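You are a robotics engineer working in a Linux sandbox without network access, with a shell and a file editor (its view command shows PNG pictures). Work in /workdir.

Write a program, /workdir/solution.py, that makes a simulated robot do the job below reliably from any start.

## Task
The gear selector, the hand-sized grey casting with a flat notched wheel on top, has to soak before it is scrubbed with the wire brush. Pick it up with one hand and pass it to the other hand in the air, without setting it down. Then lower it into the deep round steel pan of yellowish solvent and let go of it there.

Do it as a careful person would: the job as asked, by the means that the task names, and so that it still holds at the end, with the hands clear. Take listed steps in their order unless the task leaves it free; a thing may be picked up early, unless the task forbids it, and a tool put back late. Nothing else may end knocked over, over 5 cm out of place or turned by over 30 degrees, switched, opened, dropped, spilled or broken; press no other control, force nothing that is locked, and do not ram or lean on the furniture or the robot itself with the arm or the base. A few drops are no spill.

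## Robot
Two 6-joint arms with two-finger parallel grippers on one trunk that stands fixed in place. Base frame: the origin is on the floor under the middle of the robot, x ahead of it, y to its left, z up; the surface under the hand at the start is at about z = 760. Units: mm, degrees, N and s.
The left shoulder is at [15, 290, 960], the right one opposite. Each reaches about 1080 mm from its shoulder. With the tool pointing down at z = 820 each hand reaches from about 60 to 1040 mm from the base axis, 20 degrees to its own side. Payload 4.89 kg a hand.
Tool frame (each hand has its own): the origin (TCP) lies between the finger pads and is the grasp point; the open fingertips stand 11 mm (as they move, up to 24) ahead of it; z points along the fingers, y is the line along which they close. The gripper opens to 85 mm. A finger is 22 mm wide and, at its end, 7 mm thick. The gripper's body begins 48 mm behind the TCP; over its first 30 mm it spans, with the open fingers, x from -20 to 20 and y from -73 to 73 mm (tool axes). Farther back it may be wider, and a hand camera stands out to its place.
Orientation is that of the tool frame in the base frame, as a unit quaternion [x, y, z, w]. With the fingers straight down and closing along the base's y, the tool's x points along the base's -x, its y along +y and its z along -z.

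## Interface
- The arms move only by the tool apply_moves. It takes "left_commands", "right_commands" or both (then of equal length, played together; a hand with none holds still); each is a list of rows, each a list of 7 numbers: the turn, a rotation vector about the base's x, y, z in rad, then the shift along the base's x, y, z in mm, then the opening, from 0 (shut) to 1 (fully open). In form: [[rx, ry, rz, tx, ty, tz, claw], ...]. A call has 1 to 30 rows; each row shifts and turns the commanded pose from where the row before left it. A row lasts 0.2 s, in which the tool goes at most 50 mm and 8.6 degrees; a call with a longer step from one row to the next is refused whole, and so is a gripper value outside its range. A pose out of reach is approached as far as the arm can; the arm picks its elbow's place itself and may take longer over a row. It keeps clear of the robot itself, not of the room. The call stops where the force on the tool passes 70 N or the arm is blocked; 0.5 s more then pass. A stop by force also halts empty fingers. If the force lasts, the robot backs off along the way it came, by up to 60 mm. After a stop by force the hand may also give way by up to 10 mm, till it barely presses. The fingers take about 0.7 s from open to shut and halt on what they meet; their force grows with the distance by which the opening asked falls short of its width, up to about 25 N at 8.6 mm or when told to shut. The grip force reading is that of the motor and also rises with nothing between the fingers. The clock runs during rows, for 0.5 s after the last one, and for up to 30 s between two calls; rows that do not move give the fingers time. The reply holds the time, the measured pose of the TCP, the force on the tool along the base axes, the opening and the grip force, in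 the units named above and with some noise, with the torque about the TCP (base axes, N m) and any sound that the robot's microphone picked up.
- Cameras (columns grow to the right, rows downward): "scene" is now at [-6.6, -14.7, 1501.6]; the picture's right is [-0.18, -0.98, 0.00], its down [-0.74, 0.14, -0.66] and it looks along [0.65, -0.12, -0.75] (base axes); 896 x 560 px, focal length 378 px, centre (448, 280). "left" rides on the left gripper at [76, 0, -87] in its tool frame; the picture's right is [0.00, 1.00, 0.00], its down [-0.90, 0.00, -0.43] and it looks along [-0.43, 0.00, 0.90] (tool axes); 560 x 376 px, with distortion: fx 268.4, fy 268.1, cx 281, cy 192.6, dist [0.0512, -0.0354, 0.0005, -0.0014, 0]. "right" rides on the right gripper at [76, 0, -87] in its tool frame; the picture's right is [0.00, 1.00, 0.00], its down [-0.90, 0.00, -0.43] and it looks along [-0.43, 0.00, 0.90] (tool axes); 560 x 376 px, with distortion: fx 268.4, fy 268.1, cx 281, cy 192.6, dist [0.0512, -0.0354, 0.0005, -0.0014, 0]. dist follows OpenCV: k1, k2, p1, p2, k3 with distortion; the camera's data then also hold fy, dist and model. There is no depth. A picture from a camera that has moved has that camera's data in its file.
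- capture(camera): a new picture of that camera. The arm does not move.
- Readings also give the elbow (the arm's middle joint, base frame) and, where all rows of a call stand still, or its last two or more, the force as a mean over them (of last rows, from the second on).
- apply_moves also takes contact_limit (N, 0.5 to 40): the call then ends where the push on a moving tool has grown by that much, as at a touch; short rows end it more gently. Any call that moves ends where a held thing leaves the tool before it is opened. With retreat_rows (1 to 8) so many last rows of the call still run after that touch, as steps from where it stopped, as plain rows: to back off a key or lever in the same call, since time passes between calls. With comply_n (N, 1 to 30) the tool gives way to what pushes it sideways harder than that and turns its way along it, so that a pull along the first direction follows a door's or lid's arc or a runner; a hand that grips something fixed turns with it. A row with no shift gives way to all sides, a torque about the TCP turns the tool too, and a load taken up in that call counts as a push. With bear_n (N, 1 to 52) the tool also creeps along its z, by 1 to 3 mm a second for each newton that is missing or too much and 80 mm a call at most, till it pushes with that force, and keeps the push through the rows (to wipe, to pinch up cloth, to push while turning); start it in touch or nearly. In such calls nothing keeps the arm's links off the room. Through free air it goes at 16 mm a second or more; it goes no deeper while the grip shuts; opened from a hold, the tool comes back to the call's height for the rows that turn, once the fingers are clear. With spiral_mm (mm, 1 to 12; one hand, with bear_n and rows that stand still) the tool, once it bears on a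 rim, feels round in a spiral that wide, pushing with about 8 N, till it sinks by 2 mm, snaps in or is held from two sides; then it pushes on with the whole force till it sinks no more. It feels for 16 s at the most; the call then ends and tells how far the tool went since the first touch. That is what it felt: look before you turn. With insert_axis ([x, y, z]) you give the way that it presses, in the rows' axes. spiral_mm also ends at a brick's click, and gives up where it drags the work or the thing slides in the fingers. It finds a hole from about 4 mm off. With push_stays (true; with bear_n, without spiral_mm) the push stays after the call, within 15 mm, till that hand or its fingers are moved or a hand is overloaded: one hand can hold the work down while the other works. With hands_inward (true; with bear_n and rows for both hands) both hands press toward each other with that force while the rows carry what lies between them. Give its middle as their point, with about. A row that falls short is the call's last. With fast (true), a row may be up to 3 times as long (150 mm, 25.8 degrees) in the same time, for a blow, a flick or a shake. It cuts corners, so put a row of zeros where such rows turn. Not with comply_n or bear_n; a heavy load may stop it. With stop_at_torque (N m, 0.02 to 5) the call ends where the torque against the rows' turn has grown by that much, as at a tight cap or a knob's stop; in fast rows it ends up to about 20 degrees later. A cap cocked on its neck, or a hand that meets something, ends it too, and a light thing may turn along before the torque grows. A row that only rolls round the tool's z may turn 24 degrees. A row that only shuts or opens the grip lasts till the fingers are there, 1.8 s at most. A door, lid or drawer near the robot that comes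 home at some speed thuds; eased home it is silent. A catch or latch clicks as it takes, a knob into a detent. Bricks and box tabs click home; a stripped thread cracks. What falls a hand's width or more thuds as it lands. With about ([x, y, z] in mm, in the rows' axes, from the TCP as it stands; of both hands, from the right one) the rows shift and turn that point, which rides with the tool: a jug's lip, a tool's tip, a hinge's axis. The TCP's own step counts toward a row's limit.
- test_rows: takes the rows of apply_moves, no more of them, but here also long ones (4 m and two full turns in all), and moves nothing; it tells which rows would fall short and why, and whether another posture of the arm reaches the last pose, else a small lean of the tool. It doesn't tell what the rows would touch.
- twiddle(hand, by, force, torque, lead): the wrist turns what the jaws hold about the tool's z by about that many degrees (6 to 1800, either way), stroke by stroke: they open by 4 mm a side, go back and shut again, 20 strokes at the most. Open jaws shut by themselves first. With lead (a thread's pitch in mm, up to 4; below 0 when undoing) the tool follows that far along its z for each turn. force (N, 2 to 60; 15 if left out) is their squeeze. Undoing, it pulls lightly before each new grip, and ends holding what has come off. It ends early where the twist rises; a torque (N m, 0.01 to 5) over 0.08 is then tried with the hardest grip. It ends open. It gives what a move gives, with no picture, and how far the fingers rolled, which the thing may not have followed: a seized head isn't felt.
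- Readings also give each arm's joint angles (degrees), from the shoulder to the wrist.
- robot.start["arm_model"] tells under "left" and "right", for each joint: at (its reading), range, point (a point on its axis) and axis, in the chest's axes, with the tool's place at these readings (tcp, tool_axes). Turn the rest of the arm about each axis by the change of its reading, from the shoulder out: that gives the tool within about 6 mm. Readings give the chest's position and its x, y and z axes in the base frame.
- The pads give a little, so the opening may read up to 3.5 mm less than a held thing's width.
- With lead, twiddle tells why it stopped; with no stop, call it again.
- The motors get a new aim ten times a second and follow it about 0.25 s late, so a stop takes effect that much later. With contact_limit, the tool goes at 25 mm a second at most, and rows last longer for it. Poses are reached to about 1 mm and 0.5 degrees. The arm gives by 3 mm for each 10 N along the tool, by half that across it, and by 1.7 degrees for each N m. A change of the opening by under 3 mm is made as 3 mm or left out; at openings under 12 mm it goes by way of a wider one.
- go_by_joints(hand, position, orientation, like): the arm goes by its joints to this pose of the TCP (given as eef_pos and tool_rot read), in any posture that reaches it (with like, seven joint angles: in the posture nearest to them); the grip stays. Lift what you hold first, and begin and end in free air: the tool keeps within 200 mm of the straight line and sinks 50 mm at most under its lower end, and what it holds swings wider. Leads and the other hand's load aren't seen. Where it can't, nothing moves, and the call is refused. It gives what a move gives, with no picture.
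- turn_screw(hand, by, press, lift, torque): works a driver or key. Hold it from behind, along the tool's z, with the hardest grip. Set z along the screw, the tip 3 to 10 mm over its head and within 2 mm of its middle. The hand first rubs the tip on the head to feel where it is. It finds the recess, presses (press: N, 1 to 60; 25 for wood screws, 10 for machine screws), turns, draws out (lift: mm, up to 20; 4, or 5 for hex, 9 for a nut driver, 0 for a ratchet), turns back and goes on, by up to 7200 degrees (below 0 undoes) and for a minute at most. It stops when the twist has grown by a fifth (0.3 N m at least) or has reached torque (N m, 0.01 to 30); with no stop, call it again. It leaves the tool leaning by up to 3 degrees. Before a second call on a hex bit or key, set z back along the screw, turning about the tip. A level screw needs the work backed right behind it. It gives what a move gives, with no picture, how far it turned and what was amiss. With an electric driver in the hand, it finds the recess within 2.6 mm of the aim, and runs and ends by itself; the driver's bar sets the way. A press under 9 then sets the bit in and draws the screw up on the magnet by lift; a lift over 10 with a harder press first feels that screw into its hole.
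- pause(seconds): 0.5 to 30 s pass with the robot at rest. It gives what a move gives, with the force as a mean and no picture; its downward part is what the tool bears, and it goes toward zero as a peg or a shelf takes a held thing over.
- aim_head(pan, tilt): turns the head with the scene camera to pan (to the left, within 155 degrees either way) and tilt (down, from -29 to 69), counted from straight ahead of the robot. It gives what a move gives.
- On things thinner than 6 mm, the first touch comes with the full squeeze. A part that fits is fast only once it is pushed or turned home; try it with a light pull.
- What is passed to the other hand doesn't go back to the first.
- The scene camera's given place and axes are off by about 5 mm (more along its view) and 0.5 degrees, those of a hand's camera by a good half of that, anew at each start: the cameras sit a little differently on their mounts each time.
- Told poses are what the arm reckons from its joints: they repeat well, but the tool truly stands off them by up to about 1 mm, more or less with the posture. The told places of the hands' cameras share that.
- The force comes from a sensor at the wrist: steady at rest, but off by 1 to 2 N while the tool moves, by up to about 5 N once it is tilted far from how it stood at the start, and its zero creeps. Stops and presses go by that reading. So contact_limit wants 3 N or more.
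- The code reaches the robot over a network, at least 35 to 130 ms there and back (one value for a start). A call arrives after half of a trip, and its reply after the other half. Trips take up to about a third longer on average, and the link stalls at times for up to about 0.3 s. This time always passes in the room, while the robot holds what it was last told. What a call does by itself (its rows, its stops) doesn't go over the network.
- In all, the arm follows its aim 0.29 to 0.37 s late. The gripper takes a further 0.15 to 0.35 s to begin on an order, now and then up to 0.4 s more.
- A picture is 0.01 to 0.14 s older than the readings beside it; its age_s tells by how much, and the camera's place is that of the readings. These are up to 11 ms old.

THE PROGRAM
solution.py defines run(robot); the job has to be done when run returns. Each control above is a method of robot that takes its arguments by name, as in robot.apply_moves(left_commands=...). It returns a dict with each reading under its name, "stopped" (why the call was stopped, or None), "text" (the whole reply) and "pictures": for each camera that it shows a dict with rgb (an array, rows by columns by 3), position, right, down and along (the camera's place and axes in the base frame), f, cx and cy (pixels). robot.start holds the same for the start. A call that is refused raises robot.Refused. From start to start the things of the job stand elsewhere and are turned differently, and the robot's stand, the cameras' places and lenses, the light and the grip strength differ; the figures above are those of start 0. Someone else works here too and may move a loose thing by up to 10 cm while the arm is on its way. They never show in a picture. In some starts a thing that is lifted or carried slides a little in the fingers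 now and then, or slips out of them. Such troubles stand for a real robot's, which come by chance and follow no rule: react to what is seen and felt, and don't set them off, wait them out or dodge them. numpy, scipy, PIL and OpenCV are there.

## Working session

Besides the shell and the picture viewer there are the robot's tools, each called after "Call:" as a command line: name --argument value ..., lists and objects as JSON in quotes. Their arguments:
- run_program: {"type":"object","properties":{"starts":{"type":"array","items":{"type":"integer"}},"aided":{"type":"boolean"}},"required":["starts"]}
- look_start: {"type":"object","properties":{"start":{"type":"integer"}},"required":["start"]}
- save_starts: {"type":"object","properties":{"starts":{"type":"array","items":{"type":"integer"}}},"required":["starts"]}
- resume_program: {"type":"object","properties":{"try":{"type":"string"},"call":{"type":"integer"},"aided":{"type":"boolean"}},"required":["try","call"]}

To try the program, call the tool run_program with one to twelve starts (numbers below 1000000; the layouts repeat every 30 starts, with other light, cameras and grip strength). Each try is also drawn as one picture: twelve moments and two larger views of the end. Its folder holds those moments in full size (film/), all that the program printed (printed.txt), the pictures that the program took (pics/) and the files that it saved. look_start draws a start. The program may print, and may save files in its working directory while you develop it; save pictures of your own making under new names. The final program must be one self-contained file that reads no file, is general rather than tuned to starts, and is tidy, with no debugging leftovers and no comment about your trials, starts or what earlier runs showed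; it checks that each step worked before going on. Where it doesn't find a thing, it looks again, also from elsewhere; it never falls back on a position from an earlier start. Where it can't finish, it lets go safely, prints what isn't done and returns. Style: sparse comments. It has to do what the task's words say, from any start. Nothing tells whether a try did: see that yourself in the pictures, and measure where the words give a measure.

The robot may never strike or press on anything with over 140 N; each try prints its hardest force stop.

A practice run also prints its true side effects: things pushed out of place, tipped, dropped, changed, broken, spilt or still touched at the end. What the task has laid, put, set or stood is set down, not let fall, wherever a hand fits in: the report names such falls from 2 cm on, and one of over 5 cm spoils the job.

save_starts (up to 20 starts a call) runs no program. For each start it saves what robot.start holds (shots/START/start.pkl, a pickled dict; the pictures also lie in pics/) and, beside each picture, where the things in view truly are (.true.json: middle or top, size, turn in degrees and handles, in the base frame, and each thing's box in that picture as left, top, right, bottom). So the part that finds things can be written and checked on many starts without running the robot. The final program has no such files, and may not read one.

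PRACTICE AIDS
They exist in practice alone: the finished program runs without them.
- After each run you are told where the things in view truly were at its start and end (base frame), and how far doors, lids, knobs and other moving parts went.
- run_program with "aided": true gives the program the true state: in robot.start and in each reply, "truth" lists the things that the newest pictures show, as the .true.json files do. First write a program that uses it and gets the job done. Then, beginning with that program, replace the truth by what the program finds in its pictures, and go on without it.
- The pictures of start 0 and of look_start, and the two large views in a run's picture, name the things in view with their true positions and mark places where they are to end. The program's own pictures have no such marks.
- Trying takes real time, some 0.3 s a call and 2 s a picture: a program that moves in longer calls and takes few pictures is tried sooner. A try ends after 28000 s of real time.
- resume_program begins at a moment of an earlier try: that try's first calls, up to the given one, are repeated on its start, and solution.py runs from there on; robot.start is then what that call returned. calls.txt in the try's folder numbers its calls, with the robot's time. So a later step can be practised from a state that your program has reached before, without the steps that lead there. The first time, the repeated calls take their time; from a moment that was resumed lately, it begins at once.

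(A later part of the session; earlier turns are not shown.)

```bash
cd /workdir && cat dev/p3_grips.py dev/p4_arms.py
```

```text
# ---------------------------------------------------------------- grips
# A grip is a tool pose in the selector's frame.

OPEN = 85.0
SQUEEZE = 11.0
BELOW_WHEEL = np.vstack([points for name, points in SOLIDS.items() if name != 'wheel'])


def hand_links(width):
    """A hand as bars in the tool's y-z plane: two ends, a radius, and the reach along x."""
    pad = width / 2
    y, z = pad + 7.5, np.sqrt(57.5 ** 2 - (pad - 5.7) ** 2) - 77.5
    finger = np.array([(pad + 4, z + 40.5, pad + 4, z + 11, 4, -11, 11),
                       (pad + 7, z + 28, pad + 10, z + 6, 5, -10, 10),
                       (y, z, y + 18, z - 6.5, 6, -13.5, 13.5),
                       (y, z, 13.2, -77.5, 6, -19.5, 19.5),
                       (y + 18, z - 6.5, 62, z - 54, 6, -13.5, 13.5),
                       (30, -83.5, 62, z - 54, 6, -13.5, 13.5)])
    body = [(-14, -65, 14, -65, 10, -20, 20), (-35, -88, 35, -88, 18, -30, 30), (0, -120, 0, -200, 38, -38, 38),
            (-3, -103, 3, -103, 18, 40, 102), (0, -88, 0, -115, 12, -58, -36)]
    return np.vstack([finger, finger * (-1, 1, -1, 1, 1, 1, 1), body])


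def hand_skin(width):
    points = []
    for y0, z0, y1, z1, radius, x0, x1 in hand_links(width):
        spine = np.linspace((y0, z0), (y1, z1), int(np.hypot(y1 - y0, z1 - z0) / 10) + 2)
        round_it = radius * heading(np.arange(0, 360, 60.0 if radius < 8 else 30.0))[:, :2]
        points += [(x, *(p + q)) for x in np.linspace(x0, x1, 3) for p in spine for q in round_it]
    return np.array(points)


def clearance(tool, width, points):
    """The least distance from a hand at this pose to the points."""
    links, p = hand_links(width), carry(inv(tool), points)
    bar, offset = links[:, 2:4] - links[:, :2], p[:, None, 1:] - links[:, :2]
    share = np.clip(np.sum(offset * bar, -1) / np.sum(bar * bar, -1), 0, 1)
    round_it = np.linalg.norm(offset - share[..., None] * bar, axis=-1) - links[:, 4]
    beside = np.maximum(links[:, 5] - p[:, :1], p[:, :1] - links[:, 6])
    outside = np.hypot(np.maximum(round_it, 0), np.maximum(beside, 0))
    return float(np.min(outside + np.minimum(np.maximum(round_it, beside), 0)))


def wall_room(points, middles, side=np.positive):
    """The least distance from the points to the wall of a pan, for each of these middles; outside counts below 0."""
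    radius = np.linalg.norm(points[:, :2] - middles[:, None], axis=-1)
    wall = np.interp(points[:, 2], (PAN_FLOOR, PAN_RIM), (104, 113))
    above = np.maximum(points[:, 2] - PAN_RIM, 0)
    return np.where(above > 0, np.hypot(wall - radius, above), side(wall - radius)).min(1)


def kind(grip):
    """'flat' is on the wheel's top and the foot's sole, 'rim' on the wheel's rim, 'foot' on the foot's walls."""
    return 'flat' if abs(grip[2, 1]) > 0.7 else 'rim' if grip[2, 3] > MIDDLE[2] else 'foot'


def grip_width(grip):
    return {'flat': WHEEL_TOP, 'rim': 2 * WHEEL_RADIUS, 'foot': FOOT_BACK - FOOT_FRONT}[kind(grip)]


def ajar(grip):
    return min(grip_width(grip) + 15, OPEN)


def approach(grip):
    """The way along which a grip comes to the selector, its lean left out."""
    return {'flat': unit(grip[:3, 2] * (1, 1, 0)), 'rim': -Z, 'foot': Z}[kind(grip)]


def both_ways(grip):
    return grip, grip @ frame(turn(Z, 180))


def own_room(grip):
    """The room between a hand and the selector, apart from where the pads are meant to touch."""
    if kind(grip) == 'rim':
        return clearance(grip, grip_width(grip), BELOW_WHEEL) + 2
    return min(clearance(grip, width, SELECTOR) for width in (grip_width(grip) + 10, ajar(grip))) - 1


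def rim_grips(leans, sides):
    """Upright ones first, and those that leave the back of the foot to the second hand."""
    options = [(abs(lean + 8) + 2 * abs(side) + 0.8 * min(abs(across - 65), 15 + abs(across - 100)), across, lean, side)
               for across, lean, side in itertools.product(range(60, 116, 5), leans, sides)]
    for _, across, lean, side in sorted(options):
        rot = turn(Z, across - 90) @ turn(Y, -lean) @ turn(X, side) @ DOWN
        depth = 3.5 - abs(lean) / 8 - abs(side) / 3
        yield frame(rot, 50 * Z + depth * rot[:, 2])


def foot_grips():
    for lean, offset in itertools.product(range(-35, 36, 5), (0, 7)):
        yield 5, frame(turn(Y, lean), (offset, (FOOT_FRONT + FOOT_BACK) / 2, -1 - abs(lean) / 10))


def flat_grips(sides, radius):
    """Those whose upper finger passes the fittings, each with its room there."""
    fittings = np.vstack([SOLIDS[name] for name in ('clamp', 'lever', 'cable block')])
    for side, offset in itertools.product(sides, (0, -4.5, 4.5, -9, 9)):
        out = heading(float(side))
        grip = frame(np.column_stack([np.cross(out, Z), Z, -out]), MIDDLE + radius * out + offset * np.cross(Z, out))
        room = clearance(grip, WHEEL_TOP + 2, fittings[fittings[:, 2] > WHEEL_TOP])
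        if room > 2:
            yield room - 0.1 * abs(offset), grip


def first_grips(part):
    """Grips that take the selector off the bench, the best first."""
    if part[2, 2] > 0.9:
        return rim_grips(range(-50, 51, 5), range(-10, 11, 5))
    grips = [*foot_grips(), *flat_grips(range(0, 360, 5), 22)]
    grips = [(np.degrees(np.arccos(-part[2, :3] @ grip[:3, 2] * 0.999)) - 5 * min(room, 5), grip) for room, grip in grips]
    return [grip for cost, grip in sorted(grips, key=lambda option: option[0]) if cost < 25]


def second_grips(first):
    """Grips for the second hand, each with its room beside the first, the roomiest first. One of the two is flat."""
    skin = carry(first, np.vstack([hand_skin(grip_width(first)), hand_skin(ajar(first))]))
    skin = skin[np.linalg.norm(skin - MIDDLE, axis=1) < 190]
    if kind(first) == 'flat':
        grips = [(own_room(grip), grip) for grip in rim_grips((-20, -10, 0, 10), (0,))]
    else:
        grips = [(room, grip) for room, grip in flat_grips((*range(65, 121, 5), *range(225, 251, 5)), 28)
                 if abs(grip[:3, 2] @ first[:3, 1]) < 0.87]
    grips = [(min(room, *(clearance(way, width, skin) for width in (grip_width(way), ajar(way)))), way)
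             for room, grip in grips for way in both_ways(grip)]
    return sorted((option for option in grips if option[0] > 1.5), key=lambda option: -option[0])


# ---------------------------------------------------------------- arms

class Trouble(Exception):
    """A step did not work out."""


class Dropped(Trouble):
    """The selector has left the fingers."""

    def __init__(self, text, place):
        super().__init__(text)
        self.place = place


class Arm:
    """Joint angles for a tool pose, in the posture that the arm starts in."""

    def __init__(self, model, chest, sign):
        joints = [0, 1, 3, 4, 5, 6]
        points, axes = np.array(model['point'])[joints] + chest, np.array(model['axis'])[joints]
        wrist = points[5] + axes[5] * ((points[4] - points[5]) @ axes[5])
        self.sign, self.base = sign, points[0]
        self.upper, self.fore = (np.linalg.norm(np.cross(points[k + 1] - points[k], axes[1])) for k in (1, 2))
        self.side = (wrist - self.base) @ axes[1]
        self.wrist = np.linalg.norm(wrist - points[4])
        self.tool = np.linalg.norm(np.array(model['tcp']) + chest - wrist)
        self.range = np.array(model['range'], float)[joints]

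    def joints(self, pose):
        """None where the pose is out of reach, or near a limit or a singular posture."""
        x, y, z = pose[:3, :3].T
        wrist = pose[:3, 3] - self.tool * z - self.base
        out = np.hypot(*wrist[:2])
        if out < abs(self.side) + 90:
            return None
        swing = bearing(wrist) - np.degrees(np.arcsin(self.side / out))
        ahead, across = heading(swing), heading(swing + 90)
        link = unit(np.cross(z, across))
        end = wrist - self.wrist * link
        length = np.hypot(end @ ahead, end[2])
        if abs(z @ across) > 0.88 or not 200 < length < self.upper + self.fore - 4:
            return None
        elbow = np.arccos((length ** 2 - self.upper ** 2 - self.fore ** 2) / (2 * self.upper * self.fore))
        shoulder = np.arctan2(end @ ahead, end[2]) - np.arctan2(self.fore * np.sin(elbow),
                                                                self.upper + self.fore * np.cos(elbow))
        angles = np.degrees([-self.sign * np.radians(swing), shoulder, elbow,
                             shoulder + elbow + np.arctan2(link[2], link @ ahead),
                             np.arccos(-self.sign * (z @ across)), self.sign * np.arctan2(-y @ link, -x @ link)])
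        inside = np.all((angles > self.range[:, 0] + 4) & (angles < self.range[:, 1] - 4))
        return angles if inside else None

    def spine(self, pose):
        """Points along the middle of the links, from the shoulder to the gripper's body."""
        swing, shoulder, bend = self.joints(pose)[:3]
        rot = turn(Z, -self.sign * swing)
        elbow = self.base + self.upper * rot @ turn(Y, shoulder) @ Z
        end, aside = elbow + self.fore * rot @ turn(Y, shoulder + bend) @ Z, self.side * rot @ Y
        corners = [self.base + aside, elbow + aside, elbow, end, end + aside,
                   *carry(pose, [-self.tool * Z, -150 * Z])]
        return np.vstack([np.linspace(a, b, 9) for a, b in zip(corners, corners[1:])])

    def reaches(self, *poses):
        return all(self.joints(pose) is not None for pose in poses)

    def inward(self, pose):
        return unit((self.base - pose[:3, 3]) * (1, 1, 0))

    def within_reach(self, pose, margin=20.0):
        """The pose, drawn toward the shoulder as far as need be."""
        poses = (shift(d * self.inward(pose)) @ pose for d in range(0, 400, 5))
        return next((p for p in poses if self.reaches(p, shift(-margin * self.inward(pose)) @ p)), pose)

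    def way(self, start, goal, step=45.0, angle=8.0):
        """Poses along a line, eased in and out. It bows inward, or turns the long way round, if it must."""
        change = goal[:3, :3] @ start[:3, :3].T
        quat = Rotation.from_matrix(change).as_quat()
        short = (2 * bearing((quat[3], quat[2])) + 180) % 360 - 180
        tilt = np.degrees(Rotation.from_matrix(turn(Z, -short) @ change).as_rotvec())
        spins = (short, short - np.copysign(360, short)) if start[2, 3] > PAN_RIM + 50 else (short,)
        for spin, bow in itertools.product(spins, (0, 0.3, 0.6, 1)):
            rows = max(gap(start, goal)[0] / step, np.hypot(spin, np.linalg.norm(tilt)) / angle)
            sag = 4 * bow * min(8 * rows, 120) * self.inward(start)
            times = np.linspace(0, 1, int((1.5 + bow) * rows) + 3)
            poses = [frame(turn(Z, spin * t) @ turn(tilt, t) @ start[:3, :3],
                           start[:3, 3] + t * (goal[:3, 3] - start[:3, 3]) + t * (1 - t) * sag)
                     for t in times ** 2 * (3 - 2 * times)]
            angles = [self.joints(pose) for pose in poses]
            first = next((k for k, a in enumerate(angles[:4]) if a is not None), 0)
            if all(a is not None for a in angles[first:]) and np.all(abs(np.diff(angles[first:], axis=0)) < 40):
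                return poses
        return None


class Hand:
    """One arm with its gripper and camera. While it holds the selector, grip is its pose in that one's frame."""

    def __init__(self, body, name):
        self.body, self.name = body, name
        self.arm = Arm(body.readings['arm_model'][name], np.array(body.readings['chest position']),
                       1 if name == 'left' else -1)
        self.opening = OPEN
        self.grip = None
        self.mount = None
        self.park = frame(DOWN, (380, 620 * self.arm.sign, 1100))

    def read(self, what):
        return np.array(self.body.readings[f'{self.name}_{what}'], float)

    @property
    def pose(self):
        return frame(Rotation.from_quat(self.read('tool_rot')).as_matrix(), self.read('eef_pos'))

    @property
    def holds(self):
        return self.grip is not None

    @property
    def load(self):
        return self.pose @ inv(self.grip)

    def send(self, rows, **options):
        rows = [[*map(float, row), self.opening / OPEN] for row in rows]
        return self.body.do('apply_moves', **{f'{self.name}_commands': rows}, **options)

    def feel(self, goal, touch, step=45.0):
        """Move along a straight line. False if it ends at a touch of that many newtons."""
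        poses = self.arm.way(self.pose, goal, *((min(step, 30.0), 6.0) if self.holds else (step, 8.0)))
        if poses is None:
            raise Trouble(f'the {self.name} arm has no way to {np.round(goal[:3, 3])}')
        rows = [[*Rotation.from_matrix(b[:3, :3] @ a[:3, :3].T).as_rotvec(), *(b[:3, 3] - a[:3, 3])]
                for a, b in zip(poses, poses[1:])]
        for first in range(0, len(rows), 30):
            if self.send(rows[first:first + 30], **({'contact_limit': touch} if touch else {})):
                return False
        distance, angle = gap(self.pose, goal)
        if distance > 8 or angle > 4:
            raise Trouble(f'the {self.name} arm fell short of {np.round(goal[:3, 3])}')
        return True

    def go(self, goal, touch=None, step=45.0):
        if not self.feel(goal, touch, step):
            raise Trouble(f'the {self.name} hand met something on its way to {np.round(goal[:3, 3])}')

    def set_opening(self, width):
        self.grip = None
        if width != self.opening:
            self.opening = width
            self.send([np.zeros(6)])

    def seize(self, grip):
        """Shut firmly, but only a little past the grip's width. True if the jaws halt there."""
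        self.set_opening(grip_width(grip) - SQUEEZE)
        if abs(self.read('width') - grip_width(grip) + 0.5) < 3.5:
            self.grip = grip
        return self.holds

    def view(self, picture=None):
        picture = picture or self.body.picture(self.name)
        if self.mount is None and self.read('width') > OPEN - 0.5:
            mount, share = find_mount(View(picture), self.pose)
            self.mount = mount if share > 0.8 else None
        return View(picture, self.mount)

    def look(self):
        """A view with the fingers and what they hold left out."""
        view, skin = self.view(), hand_skin(min(self.read('width'), OPEN))
        for side in (-1, 1):
            view.hide(carry(self.pose, skin[(side * skin[:, 1] > 20) & (skin[:, 2] > -70)]))
        if self.holds:
            view.hide(carry(self.load, 1.1 * SELECTOR - 3 * Z))
        return view


class Body:
    """The robot's controls, with the newest readings and a watch on what the hands hold."""

    def __init__(self, robot):
        self.robot, self.readings = robot, dict(robot.start)
        self.hands = [Hand(self, name) for name in ('left', 'right')]
        for hand in self.hands:
            hand.view(robot.start['pictures'][hand.name])

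    def do(self, control, **arguments):
        try:
            self.readings.update(getattr(self.robot, control)(**arguments))
        except self.robot.Refused as refusal:
            raise Trouble(f'{control} was refused: {refusal}')
        stopped = self.readings['stopped']
        for hand in self.hands:
            if hand.holds and ('left the tool' in (stopped or '') or hand.read('width') < hand.opening + 4):
                place, hand.grip = hand.load[:3, 3], None
                raise Dropped(f'the selector slipped out of the {hand.name} hand', place)
        return stopped

    def picture(self, camera):
        return self.robot.capture(camera=camera)['pictures'][camera]
```

```bash
cd /workdir && cat dev/p5_job.py dev/p9_dev.py
```

```text
# ---------------------------------------------------------------- plans

CARRY = PAN_RIM + 25
HIGH = BENCH + 320
PASS_SLOPE = 38.0
RELEASE_SLOPES = (43.0, 58.0, 70.0)
RUN_IN = 32.0


def back(pose, distance):
    return pose @ shift(-distance * Z)


def withdrawn(pose, distance=60.0):
    return shift(0.2 * distance * Z) @ back(pose, distance)


def apart(a, b):
    return float(np.hypot(a[0] - b[0], a[1] - b[1]))


def at_height(tool, grip, lowest):
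    """The tool pose, raised or lowered till the lowest point of the held selector is at this height."""
    return shift((lowest - carry(tool @ inv(grip), SELECTOR)[:, 2].min()) * Z) @ tool


def sloping(flat, up, slope):
    """The selector's attitude in which the hand of a flat grip points down a slope toward x."""
    return turn(Y, slope) @ np.array([approach(flat), np.cross(up, approach(flat)), up])


def strain(angles):
    """How far a posture is from an easy one."""
    return np.inf if angles is None else float(np.sum(((angles[2:] - (95, 90, 90, 0)) / (50, 80, 35, 200)) ** 2))


def plan_pick(arm, part, pan, passing, blocked):
    """A grip in reach, with the camera high and on the robot's side, where the hand comes from."""
    outward, floor = unit(part[:3, 3] * (1, 1, 0)), carry(part, SELECTOR)[:, 2].min()
    for grip in first_grips(part):
        options = []
        for way in both_ways(grip):
            tool = part @ way
            if arm.reaches(tool, back(tool, 45), shift(25 * Z) @ tool) and abs(arm.joints(tool)[5]) < 162 \
                    and all(gap(way, other)[1] > 30 for other in blocked):
                skin = np.vstack([carry(back(tool, d), hand_skin(ajar(grip))) for d in (0, 30, 60)])
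                camera = carry(tool, (102, 0, -85)) - tool[:3, 3]
                if skin[:, 2].min() > floor + 6 and wall_room(skin, pan[None, :2], abs)[0] > 10:
                    options.append((2 * max(camera @ outward - 40, 0) + 3 * max(70 - camera[2], 0)
                                    + 0.2 * abs(arm.joints(tool)[5]), way))
        if options and own_room(grip) > 2:
            way = min(options, key=lambda option: option[0])[1]
            if not passing or any(room > 4 for room, _ in second_grips(way)):
                return way
    return None


def plan_pass(giver, taker, pan):
    """The selector's pose for the pass, beside the pan, and the second hand's grip."""
    here, options = giver.load[:3, 3], []
    for room, grip in second_grips(giver.grip)[:4]:
        flat, other, hand = (grip, giver.grip, taker) if kind(grip) == 'flat' else (giver.grip, grip, giver)
        tilted = sloping(flat, -approach(other), PASS_SLOPE)
        for x, y in itertools.product((480, 540, 600, 660), range(-350, 351, 50)):
            nearest = min(apart(p, pan) for p in np.linspace(here[:2], (x, y), 20))
            detour = (apart((x, y), pan) + apart((x, y), here) + 8 * max(PAN_RADIUS + 80 - nearest, 0)) / 200
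            for direction in -hand.arm.sign * np.arange(20, 111, 15) if apart((x, y), pan) > 250 else ():
                part = resting(turn(Z, direction) @ tilted, np.array([x, y, 0]), CARRY)
                cost = strain(giver.arm.joints(part @ giver.grip)) + strain(taker.arm.joints(part @ grip))
                options.append((cost + detour - room, part, grip))
    for cost, part, grip in sorted(options, key=lambda option: option[0]):
        giving, taking = part @ giver.grip, part @ grip
        if cost < np.inf and taker.arm.reaches(back(taking, 160)) and giver.arm.reaches(back(giving, 120)):
            links = np.vstack([taker.arm.spine(back(taking, d)) for d in (0, 160)])
            if cdist(links, giver.arm.spine(giving)).min() > 165 and links[:, 2].min() > PAN_RIM + 70:
                return part, grip
    raise Trouble('the hands find no way to meet')


def fit_in_pan(grip, slope):
    """A tool pose that rests the selector in a pan at the origin, with most room from its wall; and that room."""
    lay = sloping(grip, Z, slope) if kind(grip) == 'flat' else levelled(np.eye(3), RESTS[int(kind(grip) == 'foot')])
    tool, skin = at_height(frame(lay) @ grip, grip, PAN_FLOOR), hand_skin(OPEN)
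    points = np.vstack([carry(tool @ inv(grip), SELECTOR), *(carry(withdrawn(tool, d), skin) for d in range(0, 61, 15))])
    middles = np.array(list(itertools.product(range(-48, 49, 3), repeat=2)), float)
    rooms = wall_room(points[points[:, 2] < PAN_RIM + 25][::2], middles)
    return shift((*-middles[np.argmax(rooms)], 0)) @ tool, rooms.max()


def plan_release(hand, place, floor, least_room):
    """The tool pose from which the selector is eased onto the floor at a place, as upright as a pan allows."""
    for slope in RELEASE_SLOPES:
        tool, room = fit_in_pan(hand.grip, slope)
        if room > least_room:
            break
    options = []
    for direction in range(0, 360, 15):
        ready = frame(turn(Z, direction), (place[0], place[1], floor - PAN_FLOOR)) @ back(tool, RUN_IN)
        above = at_height(ready, hand.grip, CARRY + 40)
        cost = sum(strain(hand.arm.joints(pose)) for pose in (above, back(ready, -RUN_IN)))
        options.append((cost + gap(ready, hand.pose)[1] / 60, ready, above))
    for cost, ready, above in sorted(options, key=lambda option: option[0]):
        if cost < np.inf and hand.arm.way(hand.pose, above):
            return ready
    raise Trouble(f'the {hand.name} hand cannot reach where the selector is to go')


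# ---------------------------------------------------------------- the job

OVERLOOKS = [(780, 150), (780, -150), (700, 450), (700, -450), (480, 200), (480, -200)]


class Job:
    def __init__(self, robot):
        self.body = Body(robot)
        self.hands = self.body.hands
        self.pan = None
        self.last_seen = None
        self.free_place = None
        self.second = None
        self.lowered = False
        self.least_room = 3.0
        self.blocked = []

    def floor_at(self, place):
        return PAN_FLOOR if apart(place, self.pan) < PAN_RADIUS - 20 else BENCH

    def nearest_hand(self, place):
        return min(self.hands, key=lambda hand: apart(hand.arm.base, place))

    def other(self, hand):
        return self.hands[hand is self.hands[0]]

    def rise(self, hand):
        if hand.pose[2, 3] < HIGH - 60:
            hand.go(hand.arm.within_reach(shift((HIGH - 50 - hand.pose[2, 3]) * Z) @ hand.pose), touch=15.0)

    def park(self, hand):
        """Take an empty hand up and aside."""
        if gap(hand.pose, hand.park)[0] > 10:
            self.rise(hand)
            hand.go(hand.park)
        hand.set_opening(OPEN)

    def overlook(self, hand, place, height=HIGH):
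        """A view from above a place, with the other hand out of the way."""
        self.park(self.other(hand))
        self.rise(hand)
        hand.set_opening(OPEN)
        hand.go(hand.arm.within_reach(frame(turn(Y, 8) @ DOWN, (*np.clip(place[:2], (400, -450), (800, 450)), height))))
        return hand.look()

    def find_pan(self):
        for hand in self.hands:
            self.park(hand)
        self.body.do('aim_head', pan=0, tilt=50)
        guess = pan_in(View(self.body.picture('scene')), (650, 0), 600)
        for place in ([] if guess is None else [guess + 50 * X]) + OVERLOOKS:
            self.pan = pan_in(self.overlook(self.nearest_hand(place), place), place, 300)
            if self.pan is not None:
                return
        raise Trouble('the pan is not to be seen')

    def find_selector(self):
        steps = [(0, 0, 0), (120, 0, 0), (60, 160, 0), (60, -160, 0), (-140, 0, 0)]
        for place in ([] if self.last_seen is None else list(self.last_seen + steps)) + OVERLOOKS:
            hand = self.second or self.nearest_hand(place)
            view, near = self.overlook(hand, place), hand.pose[:3, 3] + 60 * X
            part = standing_in(view, near, 330, self.floor_at)
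            if part is None:
                part = lying_in(view, near, 330, self.floor_at)
                if part is not None:
                    part = self.look_again(self.overlook(hand, middle_of(part), HIGH - 45), part, 40)
            if part is not None:
                self.last_seen = middle_of(part)
                return part
        raise Trouble('the selector is not seen anywhere')

    def look_again(self, view, part, leeway=12):
        """The selector's pose from a nearer view, or None if it is no longer there."""
        if part[2, 2] > 0.9:
            seen = standing_in(view, part[:3, 3], 130, self.floor_at)
        else:
            seen, match = fit_silhouette(view, part, 0.6)
            STAT.append(match)
            seen = seen if match > 0.55 else None
        return seen if seen is not None and gap(seen, part)[0] < leeway and gap(seen, part)[1] < leeway else None

    def choose_grip(self, part):
        """After the pass the second hand goes on; only where it cannot reach does the job begin anew."""
        hands = sorted(self.hands, key=lambda hand: apart(hand.arm.base, part[:3, 3]))
        choices = [(self.second, False)] if self.second else []
        choices += [(hand, passing) for passing in (True, False) for hand in hands if hand is not self.second]
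        for hand, passing in choices:
            grip = plan_pick(hand.arm, part, self.pan, passing, self.blocked)
            if grip is not None:
                return hand, grip
        self.blocked = []
        raise Trouble('no hand can take hold of the selector where it lies')

    def reach_for(self, hand, grip, part):
        """Bring an open hand to its grip, looking again on the way. False if the selector has gone."""
        above = hand.arm.within_reach(back(part @ grip, 130))
        step = (HIGH - 30 - above[2, 3]) * Z - 50 * unit(part[:3, 3] * (1, 1, 0))
        hand.go(hand.arm.within_reach(shift(step) @ above))
        for distance in (130, 45):
            hand.go(hand.arm.within_reach(back(part @ grip, distance), 0), touch=7.0)
            if kind(grip) == 'rim' or distance > 100:
                part = self.look_again(hand.view() if kind(grip) == 'rim' else hand.look(), part)
            if part is None:
                return False
        hand.go(hand.arm.within_reach(part @ grip, 0), touch=4.0)
        return True

    def pick(self, part):
        hand, grip = self.choose_grip(part)
        self.park(self.other(hand))
        hand.set_opening(ajar(grip))
        self.blocked.append(grip)
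        found = self.reach_for(hand, grip, part)
        self.blocked = []
        if not found:
            raise Trouble('the selector is no longer where it was')
        if not hand.seize(grip):
            raise Trouble('the jaws missed the selector')
        self.free_place = middle_of(hand.load)
        hand.go(shift(25 * Z) @ hand.pose, step=8)
        if kind(grip) == 'rim' and not self.check_grip(hand, hand):
            raise Trouble('the wheel is not seen between the fingers')
        self.bring_in(hand)
        return hand

    def bring_in(self, hand):
        """Raise the selector above the pan's rim, drawing it toward the robot and out of the clutter."""
        here, step = middle_of(hand.load), np.zeros(3)
        while np.linalg.norm(step) < 200 and apart(here + step, (0, 0)) > 740 and apart(here + step, self.pan) > 250:
            step -= 10 * unit(here * (1, 1, 0))
        hand.go(hand.arm.within_reach(at_height(shift(step) @ hand.pose, hand.grip, CARRY)), touch=10.0)
        self.free_place = middle_of(hand.load)

    @staticmethod
    def check_grip(hand, watcher):
        """Measure how the selector now sits in a hand, if the watcher's camera faces its wheel."""
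        part = held_in(watcher.view(), hand.load) if watcher.pose[:3, 2] @ hand.load[:3, 2] < -0.5 else None
        if part is not None:
            hand.grip = inv(part) @ hand.pose
        return part is not None

    def present(self, giver, taker):
        """Carry the selector level to where the hands meet and tilt it there. Gives the grip meant for it."""
        part, grip = plan_pass(giver, taker, self.pan)
        level = resting(levelled(part[:3, :3], -approach(giver.grip)), middle_of(part), CARRY) @ giver.grip
        if giver.arm.way(giver.pose, level):
            giver.go(level)
        giver.go(part @ giver.grip)
        self.free_place = middle_of(part)
        return grip

    def hand_over(self, giver, taker):
        grip = self.present(giver, taker)
        taker.set_opening(ajar(grip))
        taker.go(taker.arm.within_reach(shift(60 * Z) @ back(giver.load @ grip, 160)))
        taker.go(back(giver.load @ grip, 90))
        for _ in range(3):
            self.check_grip(giver, taker if kind(grip) == 'rim' else giver)
            grip = next((other for _, other in second_grips(giver.grip) if gap(other, grip)[1] < 30), None)
            if grip is None:
                raise Trouble('there is no room for the second hand')
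            taker.go(back(giver.load @ grip, 55), touch=6.0)
            if taker.feel(giver.load @ grip, 4.0) and taker.seize(grip):
                break
            taker.set_opening(ajar(grip))
            taker.go(back(taker.pose, 80), touch=12.0)
        else:
            raise Trouble('the second hand gets no hold')
        self.second = taker
        giver.set_opening(ajar(giver.grip))
        giver.go(back(giver.pose, 45), touch=8.0)
        self.check_grip(taker, giver)
        giver.go(back(giver.pose, 75))
        self.park(giver)

    def hover(self, hand):
        """Carry the selector over the pan and see that this is still there. Gives the pose to lower it to."""
        for lift in (40, 110, 110, 200, 110, 110):
            ready = plan_release(hand, self.pan, PAN_FLOOR, self.least_room)
            hand.go(hand.arm.within_reach(at_height(ready, hand.grip, CARRY + lift)))
            seen = pan_in(hand.look(), self.pan, 130, 0.3)
            if seen is not None and apart(seen, self.pan) < 11:
                return ready
            seen = pan_in(View(self.body.picture('scene')), self.pan, 150) if seen is None else seen
            self.pan = self.pan if seen is None else seen
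        raise Trouble('the pan is no longer to be seen')

    def lower(self, hand, ready):
        """The last part runs along the fingers, so a slide in them only makes the selector touch down sooner."""
        if not hand.feel(ready, 5.0) or hand.feel(back(ready, -RUN_IN - 16), 3.0, step=4):
            self.least_room += 10
            hand.go(hand.arm.within_reach(at_height(hand.pose, hand.grip, CARRY)), touch=15.0)
            raise Trouble('the selector did not come to rest on the bottom')
        self.last_seen = middle_of(hand.load)

    @staticmethod
    def let_go(hand):
        touch, grip = hand.pose, hand.grip
        if kind(grip) == 'flat':
            # It leans on the lower finger, which eases it down onto its foot.
            hand.set_opening(grip_width(grip) + 8)
            hand.feel(shift(-14 * Z) @ touch, 8.0)
            hand.set_opening(OPEN)
            hand.go(shift(-2 * Z) @ touch, touch=12.0)
        else:
            hand.set_opening(ajar(grip))
        hand.go(withdrawn(hand.pose), touch=12.0)

    def check_pan(self, hand):
        view = self.overlook(hand, self.pan + 30 * X, HIGH - 40)
        seen = pan_in(view, self.pan, 130)
        self.pan = self.pan if seen is None else seen
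        STAT.append(covered_share(view, self.pan))
        if covered_share(view, self.pan) < 0.1:
            self.lowered = False
            raise Trouble('the selector is not seen in the pan')
        self.park(hand)

    def attempt(self):
        if self.pan is None:
            self.find_pan()
        if not self.lowered:
            hand = next((hand for hand in self.hands if hand.holds), None) or self.pick(self.find_selector())
            if hand is not self.second:
                self.hand_over(hand, self.other(hand))
            self.lower(self.second, self.hover(self.second))
            self.lowered = True
            self.let_go(self.second)
        self.check_pan(self.second)

    def recover(self, for_good):
        """Draw the empty hands back. Put the selector on the bench if it is not passed yet, or for good."""
        for hand in sorted(self.hands, key=lambda hand: hand.holds):
            if hand.holds and (for_good or hand is not self.second):
                ready = plan_release(hand, self.free_place, self.floor_at(self.free_place), 0)
                hand.go(at_height(ready, hand.grip, CARRY), touch=12.0)
                self.lower(hand, ready)
                self.let_go(hand)
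            elif not hand.holds and hand.pose[2, 3] < HIGH - 60:
                hand.set_opening(min(max(hand.opening, hand.read('width') + 15), OPEN))
                hand.feel(hand.arm.within_reach(back(hand.pose, 70)), 15.0)
            if not hand.holds and (for_good or self.other(hand).holds):
                self.park(hand)

    def run(self, tries=10):
        for count in range(tries + 2):
            try:
                if count:
                    self.recover(count >= tries)
                if count >= tries:
                    break
                return self.attempt()
            except Trouble as trouble:
                print('Trouble:', trouble)
                self.last_seen = trouble.place if isinstance(trouble, Dropped) else self.last_seen
        print('Not done: the selector was not', 'lowered into the pan.' if self.second else 'passed and put in the pan.')


def run(robot):
    Job(robot).run()


# ---- development tail
import pickle, sys, traceback, time
np.set_printoptions(suppress=True, precision=1, linewidth=200)
class Recorder:
    def __init__(s, robot):
        s.robot = robot; s.start = robot.start; s.Refused = robot.Refused; s.log = [dict(call='start', reply=robot.start, where='')]
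    def __getattr__(s, name):
        def call(**kw):
            where = '/'.join(f'{f.name}:{f.lineno}' for f in traceback.extract_stack()[:-1] if f.name not in ('send', 'run', '<module>', 'real_run') and 'solution' in f.filename)
            r = getattr(s.robot, name)(**kw)
            s.log.append(dict(call=name, kw=kw, reply=r, where=where))
            if r.get('stopped'): print('  [%d] stopped: %s @ %s' % (len(s.log) - 1, r['stopped'], where))
            return r
        return call
real_run = run
def run(robot):
    rec = Recorder(robot)
    try:
        real_run(rec)
    finally:
        pickle.dump(rec.log, open('log.pkl', 'wb'))
        print('STAT', STAT)
```

```bash
cd /workdir && cat dev/show.py dev/util.py dev/mkx.sh dev/xwrap.py dev/xhead.py dev/mock.py; ls runs | tail -20; cat runs/017_start1/printed.txt
```

```text
import sys;sys.path.insert(0,'/workdir/dev')
from util import *
def load(run): return pickle.load(open(f'/workdir/runs/{run}/log.pkl','rb'))
def table(run,a=0,b=999):
    L=load(run);st={}
    for k,l in enumerate(L):
        r=l['reply'];st.update({q:v for q,v in r.items() if q not in('pictures',)})
        if not a<=k<=b: continue
        T=true_pose(r.get('truth'))
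        s=f"{k:3d} {r.get('clock',0):5.1f} {l['call'][:7]:7s} {l['where'][-34:]:34s}"
        kw=l.get('kw',{})
        hs=[h for h in('left','right') if h+'_commands' in kw] or (['left','right'] if l['call']=='pause' else [])
        for h in hs:
            s+=f" {h[0]} {np.round(st[h+'_eef_pos'])} w{st[h+'_width']} F{st.get(h+'_mean force') if l['call']=='pause' else st[h+'_wrist_force']}"
        if l['call']=='capture':
            s+=' '+kw['camera']
            if T is not None:
                s+=f" part {T[:3,3].round()} tilt {np.degrees(np.arccos(T[2,2].clip(-1,1))):.0f}"
                for h in('left','right'):
                    G=inv(T)@tool(st,h)
                    if np.linalg.norm(G[:3,3])<90: s+=f" {h[0]}: {G[:3,3].round(1)} z{G[:3,2].round(2)}"
        print(s)
def pics(run,idx,out='/workdir/view/a.png',cols=3,scale=1.0):
    L=load(run);ims=[];lab=[]
    for k in idx:
        for c,p in L[k]['reply'].get('pictures',{}).items():
            im=np.ascontiguousarray(p['rgb'][...,::-1])
            if c=='scene': im=cv2.resize(im,(601,376),interpolation=cv2.INTER_AREA)
            ims.append(im);lab.append(f'{k} {c}')
    montage(ims,cols,out,scale,lab)
if __name__=='__main__':
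    table(sys.argv[1],*map(int,sys.argv[2:4]))
import sys,pickle,time,json
sys.path.insert(0,'/workdir/dev')
from vis import *
from mont import montage
np.set_printoptions(suppress=True,linewidth=200)
def tool(s,h): return frame(Rotation.from_quat(s[h+'_tool_rot']).as_matrix(),s[h+'_eef_pos'])
def six(m): return np.r_[m[:3,3],np.degrees(Rotation.from_matrix(m[:3,:3]).as_rotvec())].round(1)
def thing(t,name):
    for o in t or []:
        if o['name']==name: return o
def true_pose(t):
    w=thing(t,'selector wheel');g=thing(t,'gear selector')
    if w is None or g is None: return None
    z=unit(np.array(w['axis'],float))
    x=heading(g['yaw']*1.);x[2]=-(x@z)/z[2];x=unit(x)
    return frame(np.c_[x,np.cross(z,x),z],np.array(w['pivot'])-50*z)
def mount_of(i,h):
    s=pickle.load(open(f'/workdir/shots/{i}/start.pkl','rb')); return find_mount(View(s['pictures'][h]),tool(s,h))[0]
def overlay(v,pts,S=3,col=(0,255,0),im=None,gamma=0.7):
    if im is None:
        im=cv2.resize(v.rgb[...,::-1],None,fx=S,fy=S,interpolation=cv2.INTER_CUBIC); im=(255*(im/255.)**gamma).astype(np.uint8)
    for u in v.project(pts): cv2.circle(im,(int(round(u[0]*S+(S-1)/2)),int(round(u[1]*S+(S-1)/2))),1,col,-1)
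    return im
def crop(im,c,w,h):
    im=cv2.copyMakeBorder(im,h,h,w,w,0);c=np.clip(np.round(c).astype(int),0,[im.shape[1]-2*w,im.shape[0]-2*h])
    return im[c[1]+h//2:c[1]+h//2+h,c[0]+w//2:c[0]+w//2+w]
#!/bin/bash
cd /workdir; ./build.sh >/dev/null; cat dev/vis.py dev/xhead.py $1 > solution.py; python -c "import ast;ast.parse(open('solution.py').read())"
MODEL={'left': {'at': [18.31, 9.0, 0.0, 82.45, 91.51, 90.02, 18.32], 'range': [[-170.0, 170.0], [-95.0, 112.0], [0.0, 0.0], [2.0, 164.0], [-66.0, 273.0], [-170.0, 170.0], [-175.0, 175.0]], 'point': [[60.0, 420.0, 0.0], [16.7, 289.0, 0.0], [16.7, 289.0, 0.0], [120.9, 392.5, 419.8], [492.9, 269.4, 409.8], [453.1, 148.8, 409.8], [548.1, 117.4, 309.9]], 'axis': [[0.0, 0.0, -1.0], [0.3141, 0.9494, 0.0], [0.0, 0.0, 0.0], [0.3141, 0.9494, 0.0], [-0.3141, -0.9494, 0.0], [0.9494, -0.3141, 0.001], [-0.001, 0.0, 1.0]], 'slides': [False, False, False, False, False, False, False], 'tcp': [548.2, 117.4, 167.9], 'tool_axes': [[-1.0, -0.0002, -0.001], [-0.0002, 1.0, 0.0], [0.001, 0.0, -1.0]]}, 'right': {'at': [-16.41, 11.56, 0.0, 88.74, 100.38, 89.91, -16.35], 'range': [[-170.0, 170.0], [-95.0, 112.0], [0.0, 0.0], [2.0, 164.0], [-66.0, 273.0], [-170.0, 170.0], [-175.0, 175.0]], 'point': [[60.0, -420.0, 0.0], [99.0, -287.6, 0.0], [99.0, -287.6, 0.0], [143.7, -437.4, 416.4], [513.6, -546.3, 346.3], [549.5, -424.5, 346.3], [645.6, -452.7, 246.4]], 'axis': [[0.0, 0.0, 1.0], [0.2826, 0.9592, 0.0], [0.0, 0.0, 0.0], [0.2826, 0.9592, 0.0], [-0.2826, -0.9592, 0.0], [-0.9592, 0.2826, -0.0013], [0.0017, 0.0012, -1.0]], 'slides': [False, False, False, False, False, False, False], 'tcp': [645.9, -452.5, 104.3], 'tool_axes': [[-1.0, 0.0011, -0.0017], [0.0011, 1.0, 0.0012], [0.0017, 0.0012, -1.0]]}}
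class Wrap:
    def __init__(s,r):
        s.r=r;s.start=dict(r.start);s.start.setdefault('arm_model',MODEL);s.Refused=r.Refused
        s.start['pictures']={c:r.capture(camera=c)['pictures'][c] for c in('left','right')}
    def __getattr__(s,n): return getattr(s.r,n)

# ---- experiment helpers
import pickle, time
np.set_printoptions(suppress=True, precision=1, linewidth=200)
def thing(t,name):
    for o in t or []:
        if o['name']==name: return o
def true_pose(t):
    w=thing(t,'selector wheel');g=thing(t,'gear selector')
    if w is None or g is None: return None
    z=unit(np.array(w['axis'],float))
    x=heading(g['yaw']*1.);x[2]=-(x@z)/z[2];x=unit(x)
    return frame(np.c_[x,np.cross(z,x),z],np.array(w['pivot'])-50*z)
import sys;sys.path.insert(0,'/workdir/dev')
from util import *
import vis,glob,traceback
class Refused(Exception): pass
class Mock:
    Refused=Refused
    def __init__(s,i,rng,part=None,pan=None,drop=None,rest=0,slide=0):
        s.start=pickle.load(open(f'/workdir/shots/{i}/start.pkl','rb'));s.rng=rng;s.rest=rest;s.slide=slide
        t=json.load(open(glob.glob(f'/workdir/shots/{i}/pics/*scene*.true.json')[0]))['things']
        g=thing(t,'gear selector');R=turn(Z,g['yaw'])
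        s.part=frame(R,np.array([*g['centre'][:2],760.])-R@(1.5,2.5,0))
        if part is not None: s.part=shift((*part[:2],0))@s.part@frame(turn(Z,part[2]))
        s.pan=np.array([*thing(t,'parts wash pan')['centre'][:2],836.])+((*pan,0) if pan is not None else 0)
        s.T={h:tool(s.start,h) for h in('left','right')};s.w={h:85.1 for h in s.T};s.hold={};s.clock=0;s.drop=drop;s.n={'left':0,'right':0};s.log=[]
        s.arms={h:Arm(s.start['arm_model'][h],np.array(s.start['chest position']),g) for h,g in(('left',1),('right',-1))}
        s.armgap=s.low=s.wall=s.handgap=s.pwall=999;s.takes=[];s.fell=None
    def reply(s,stopped=None):
        r=dict(stopped=stopped)
        for h in s.T:
            r[h+'_eef_pos']=s.T[h][:3,3];r[h+'_tool_rot']=Rotation.from_matrix(s.T[h][:3,:3]).as_quat();r[h+'_width']=s.w[h]
        return r
    def capture(s,camera): return dict(pictures={camera:s.start['pictures'][camera]})
    def aim_head(s,**k): return s.reply()
    def watch(s,h):
        if all(s.arms[k].reaches(s.T[k]) for k in s.T):
            a,b=(s.arms[k].spine(s.T[k]) for k in s.T);s.armgap=min(s.armgap,cdist(a,b).min())
        if s.T[h][2,3]<1000:
            sk=carry(s.T[h],SKIN(round(s.w[h])));s.wall=min(s.wall,wall_room(sk,s.pan[None,:2],abs)[0])
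            if apart(s.T[h][:3,3],s.pan)>110: s.low=min(s.low,sk[:,2].min()-BENCH)
        if gap(*s.T.values())[0]<330:
            o='left' if h=='right' else 'right';s.handgap=min(s.handgap,clearance(s.T[o],min(s.w[o],85),carry(s.T[h],SKIN(round(s.w[h])))))
    def apply_moves(s,contact_limit=None,**kw):
        (k,rows),=kw.items();h=k.split('_')[0];s.clock+=0.9
        for r in rows:
            assert np.linalg.norm(r[3:6])<=50 and np.degrees(np.linalg.norm(r[:3]))<=8.6,r
            s.clock+=max(0.2,np.linalg.norm(r[3:6])/25 if contact_limit else 0)
            s.T[h]=frame(Rotation.from_rotvec(r[:3]).as_matrix()@s.T[h][:3,:3],s.T[h][:3,3]+r[3:6])
            G=inv(s.part)@s.T[h]
            if h in s.hold:
                if r[6]*85>s.w[h]:
                    del s.hold[h]
                    if not s.hold: s.settle()
                else:
                    s.part=s.T[h]@inv(s.hold[h])
                    low=carry(s.part,SELECTOR)[:,2].min();fl=s.floor()
                    if low<fl-1.5 and r[5]<0:
                        s.T[h]=shift(np.array(r[3:6])*(fl-low)/r[5])@s.T[h];s.part=s.T[h]@inv(s.hold[h]);return s.reply('touch')
            elif np.linalg.norm(G[:3,3]-30*Z)<45 and r[6]*85<grip_width(G) and not any(r[:6]):
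                s.hold[h]=G;s.w[h]=grip_width(G);s.takes.append(h[0]+':'+kind(G)+f'{np.degrees(np.arccos(-s.T[h][2,2])):.0f}')
            if h not in s.hold: s.w[h]=r[6]*85
            s.log.append((h,s.T[h].copy(),s.part.copy(),bool(s.hold)));s.watch(h)
            if h in s.hold and apart(s.part[:3,3],s.pan)<100: s.pwall=min(s.pwall,wall_room(carry(s.part,SELECTOR),s.pan[None,:2])[0])
        if h in s.hold and len(s.hold)==1:
            s.n[h]+=1
            if s.slide and (h,s.n[h])==('left',3):
                s.part=shift(-s.slide*Z)@s.part;s.hold[h]=inv(s.part)@s.T[h]
            if s.slide and h=='right' and s.n[h] in(1,2):
                s.part=shift(10*s.T[h][:3,2])@s.part;s.hold[h]=inv(s.part)@s.T[h]
            if (h,s.n[h])==s.drop:
                s.hold={};s.w[h]=rows[-1][6]*85
                while True:
                    p=s.part[:3,3]+s.rng.uniform(0,150)*heading(s.rng.uniform(0,360))
                    if (apart(p,s.pan)>185 or apart(p,s.pan)<30) and 380<p[0]<1040: break
                s.part[:3,3]=p
                s.part=resting(turn(Z,s.rng.uniform(0,360))@levelled(np.eye(3),RESTS[s.rest]),p,s.floor());s.fell=(s.rest,p[:2].round())
                return s.reply('the held thing left the tool')
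        return s.reply()
    def floor(s): return PAN_FLOOR if apart(s.part[:3,3],s.pan)<110 else BENCH
    def settle(s):
        up=RESTS[np.argmax(RESTS@s.part[2,:3])];s.part=resting(levelled(s.part[:3,:3],up),middle_of(s.part),s.floor())
import functools
SKIN=functools.cache(hand_skin)
def go(m):
    vis.pan_in=lambda *a,**k:m.pan.copy();vis.standing_in=lambda *a,**k:m.part.copy() if m.part[2,2]>0.9 else None;vis.held_in=lambda *a,**k:m.part.copy()
    vis.lying_in=lambda *a,**k:m.part.copy();vis.fit_silhouette=lambda *a,**k:(m.part.copy(),1);vis.covered_share=lambda *a:1*(apart(m.part[:3,3],m.pan)<80)
    vis.find_mount=lambda *a:(np.eye(4),1)
    t=time.time()
    try: vis.run(m)
    except Exception: traceback.print_exc()
    return time.time()-t
if __name__=='__main__':
    import io,contextlib
    mode=sys.argv[1] if len(sys.argv)>1 else ''
    seed=int(sys.argv[2]) if len(sys.argv)>2 else 0
    for i in map(int,sys.argv[3:]) if len(sys.argv)>3 else range(30):
        kw={};rng=np.random.default_rng(100*seed+i)
        if 'm' in mode: kw['part']=(*(rng.uniform(30,100)*heading(rng.uniform(0,360))[:2]),rng.uniform(-40,40))
        if 'p' in mode: kw['pan']=rng.uniform(30,100)*heading(rng.uniform(0,360))[:2]
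        if 'l' in mode: kw['drop']=('left',int(rng.integers(3,7)))
        if 'r' in mode: kw['drop']=('right',1)
        if 's' in mode: kw['slide']=8
        if 'L' in mode: kw['rest']=int(rng.choice([1,1,1,2,2,2,3,4,5]))
        m=Mock(i,rng,**kw);p0=m.part.copy();f=io.StringIO()
        with contextlib.redirect_stdout(f): dt=go(m)
        print(i,p0[:2,3].round(),'pan',m.pan[:2].round(),f'clock {m.clock:.0f} cpu {dt:.0f} end {apart(middle_of(m.part),m.pan):.0f} arms {m.armgap:.0f} hands {m.handgap:.1f} low {m.low:.0f} wall {m.wall:.0f}/{m.pwall:.0f}',m.fell or '',' '.join(m.takes),
          [l[9:] for l in f.getvalue().split('\n') if l[:3] in('Tro','Not') and 'slipped' not in l][:3],flush=True)
016_start16
016_start17
016_start18
016_start19
016_start20
016_start4
016_start6
016_start8
017_start0
017_start1
017_start11
017_start16
017_start19
017_start2
017_start21
017_start22
017_start23
017_start24
017_start25
017_start4
  [21] stopped: stopped in row 30 (left hand): the held thing left the tool; the commanded pose is now the measured one @ attempt:1105/hand_over:1033/present:1027/go:716/feel:708/do:760
Trouble: the selector slipped out of the left hand
  [38] stopped: stopped in row 5 (left hand): the held thing left the tool; the commanded pose is now the measured one @ attempt:1103/pick:1003/bring_in:1011/go:716/feel:708/do:760
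Trouble: the selector slipped out of the left hand
  [56] stopped: stopped in row 20 (left hand): the held thing left the tool; the commanded pose is now the measured one @ attempt:1105/hand_over:1033/present:1027/go:716/feel:708/do:760
Trouble: the selector slipped out of the left hand
  [87] stopped: stopped in row 13 (right hand): the held thing left the tool; the commanded pose is now the measured one @ attempt:1106/hover:1060/go:716/feel:708/do:760
Trouble: the selector slipped out of the right hand
Trouble: no hand can take hold of the selector where it lies
Trouble: no hand can take hold of the selector where it lies
Trouble: no hand can take hold of the selector where it lies
Trouble: no hand can take hold of the selector where it lies
Trouble: no hand can take hold of the selector where it lies
Trouble: no hand can take hold of the selector where it lies
Not done: the selector was not lowered into the pan.
STAT [[0.71, 0.71, 0.34, 0.68, 0.31], 0.8779653906822205, 0.7729414701461792, [0.89, 0.19, 0.26, 0.46, 0.36], 0.8693370819091797, 0.8117520809173584, [0.85, 0.37, 0.37, 0.5, 0.08], 0.8458185195922852, 0.7584190964698792, [0.3, 0.55, 0.25, 0.31, 0.26], [0.37, 0.49, 0.27, 0.26, 0.2], [0.34, 0.32, 0.29, 0.24, 0.43], [0.8, 0.36, 0.47, 0.26, 0.44], 0.6509307887819078, [0.64, 0.32, 0.65, 0.25, 0.32], 0.6618118865622414, [0.64, 0.33, 0.64, 0.39, 0.32], 0.6638186375300089, [0.63, 0.33, 0.64, 0.26, 0.33], 0.6705789193511009, [0.65, 0.33, 0.65, 0.26, 0.33], 0.6634427921639549, [0.66, 0.34, 0.68, 0.33, 0.37], 0.6727816164493561]
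```

```bash
cd /workdir && cat runs/017_start1/calls.txt | cut -c1-160 | sed -n 60,125p
```

```text
60 183.7 s apply_moves
61 188.0 s apply_moves
62 188.1 s capture
63 193.1 s apply_moves
64 193.2 s capture
65 195.2 s apply_moves
66 198.8 s apply_moves
67 203.8 s apply_moves
68 203.9 s capture
69 208.1 s apply_moves
70 210.7 s apply_moves
71 212.2 s apply_moves
72 214.1 s apply_moves
73 218.0 s apply_moves
74 220.7 s apply_moves
75 223.6 s apply_moves
76 224.9 s apply_moves
77 231.0 s apply_moves
78 232.7 s apply_moves
79 235.1 s apply_moves
80 238.0 s apply_moves
81 239.5 s apply_moves
82 240.8 s apply_moves
83 243.3 s apply_moves
84 244.9 s apply_moves
85 249.6 s apply_moves
86 250.9 s apply_moves
87 254.1 s apply_moves
88 255.5 s apply_moves
89 259.0 s apply_moves
90 260.2 s apply_moves
91 261.7 s apply_moves
92 266.9 s apply_moves
93 266.9 s capture
94 271.4 s apply_moves
95 271.5 s capture
96 277.1 s apply_moves
97 277.1 s capture
98 283.9 s apply_moves
99 284.0 s capture
100 289.4 s apply_moves
101 289.6 s capture
102 292.3 s apply_moves
103 292.5 s capture
104 297.3 s apply_moves
105 297.4 s capture
106 300.2 s apply_moves
107 300.4 s capture
108 305.2 s apply_moves
109 305.3 s capture
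110 307.9 s apply_moves
111 308.0 s capture
112 312.6 s apply_moves
113 312.7 s capture
114 315.4 s apply_moves
115 315.4 s capture
116 320.5 s apply_moves
117 320.6 s capture
118 323.3 s apply_moves
119 323.4 s capture
120 328.1 s apply_moves
121 328.2 s capture
122 333.5 s apply_moves
```

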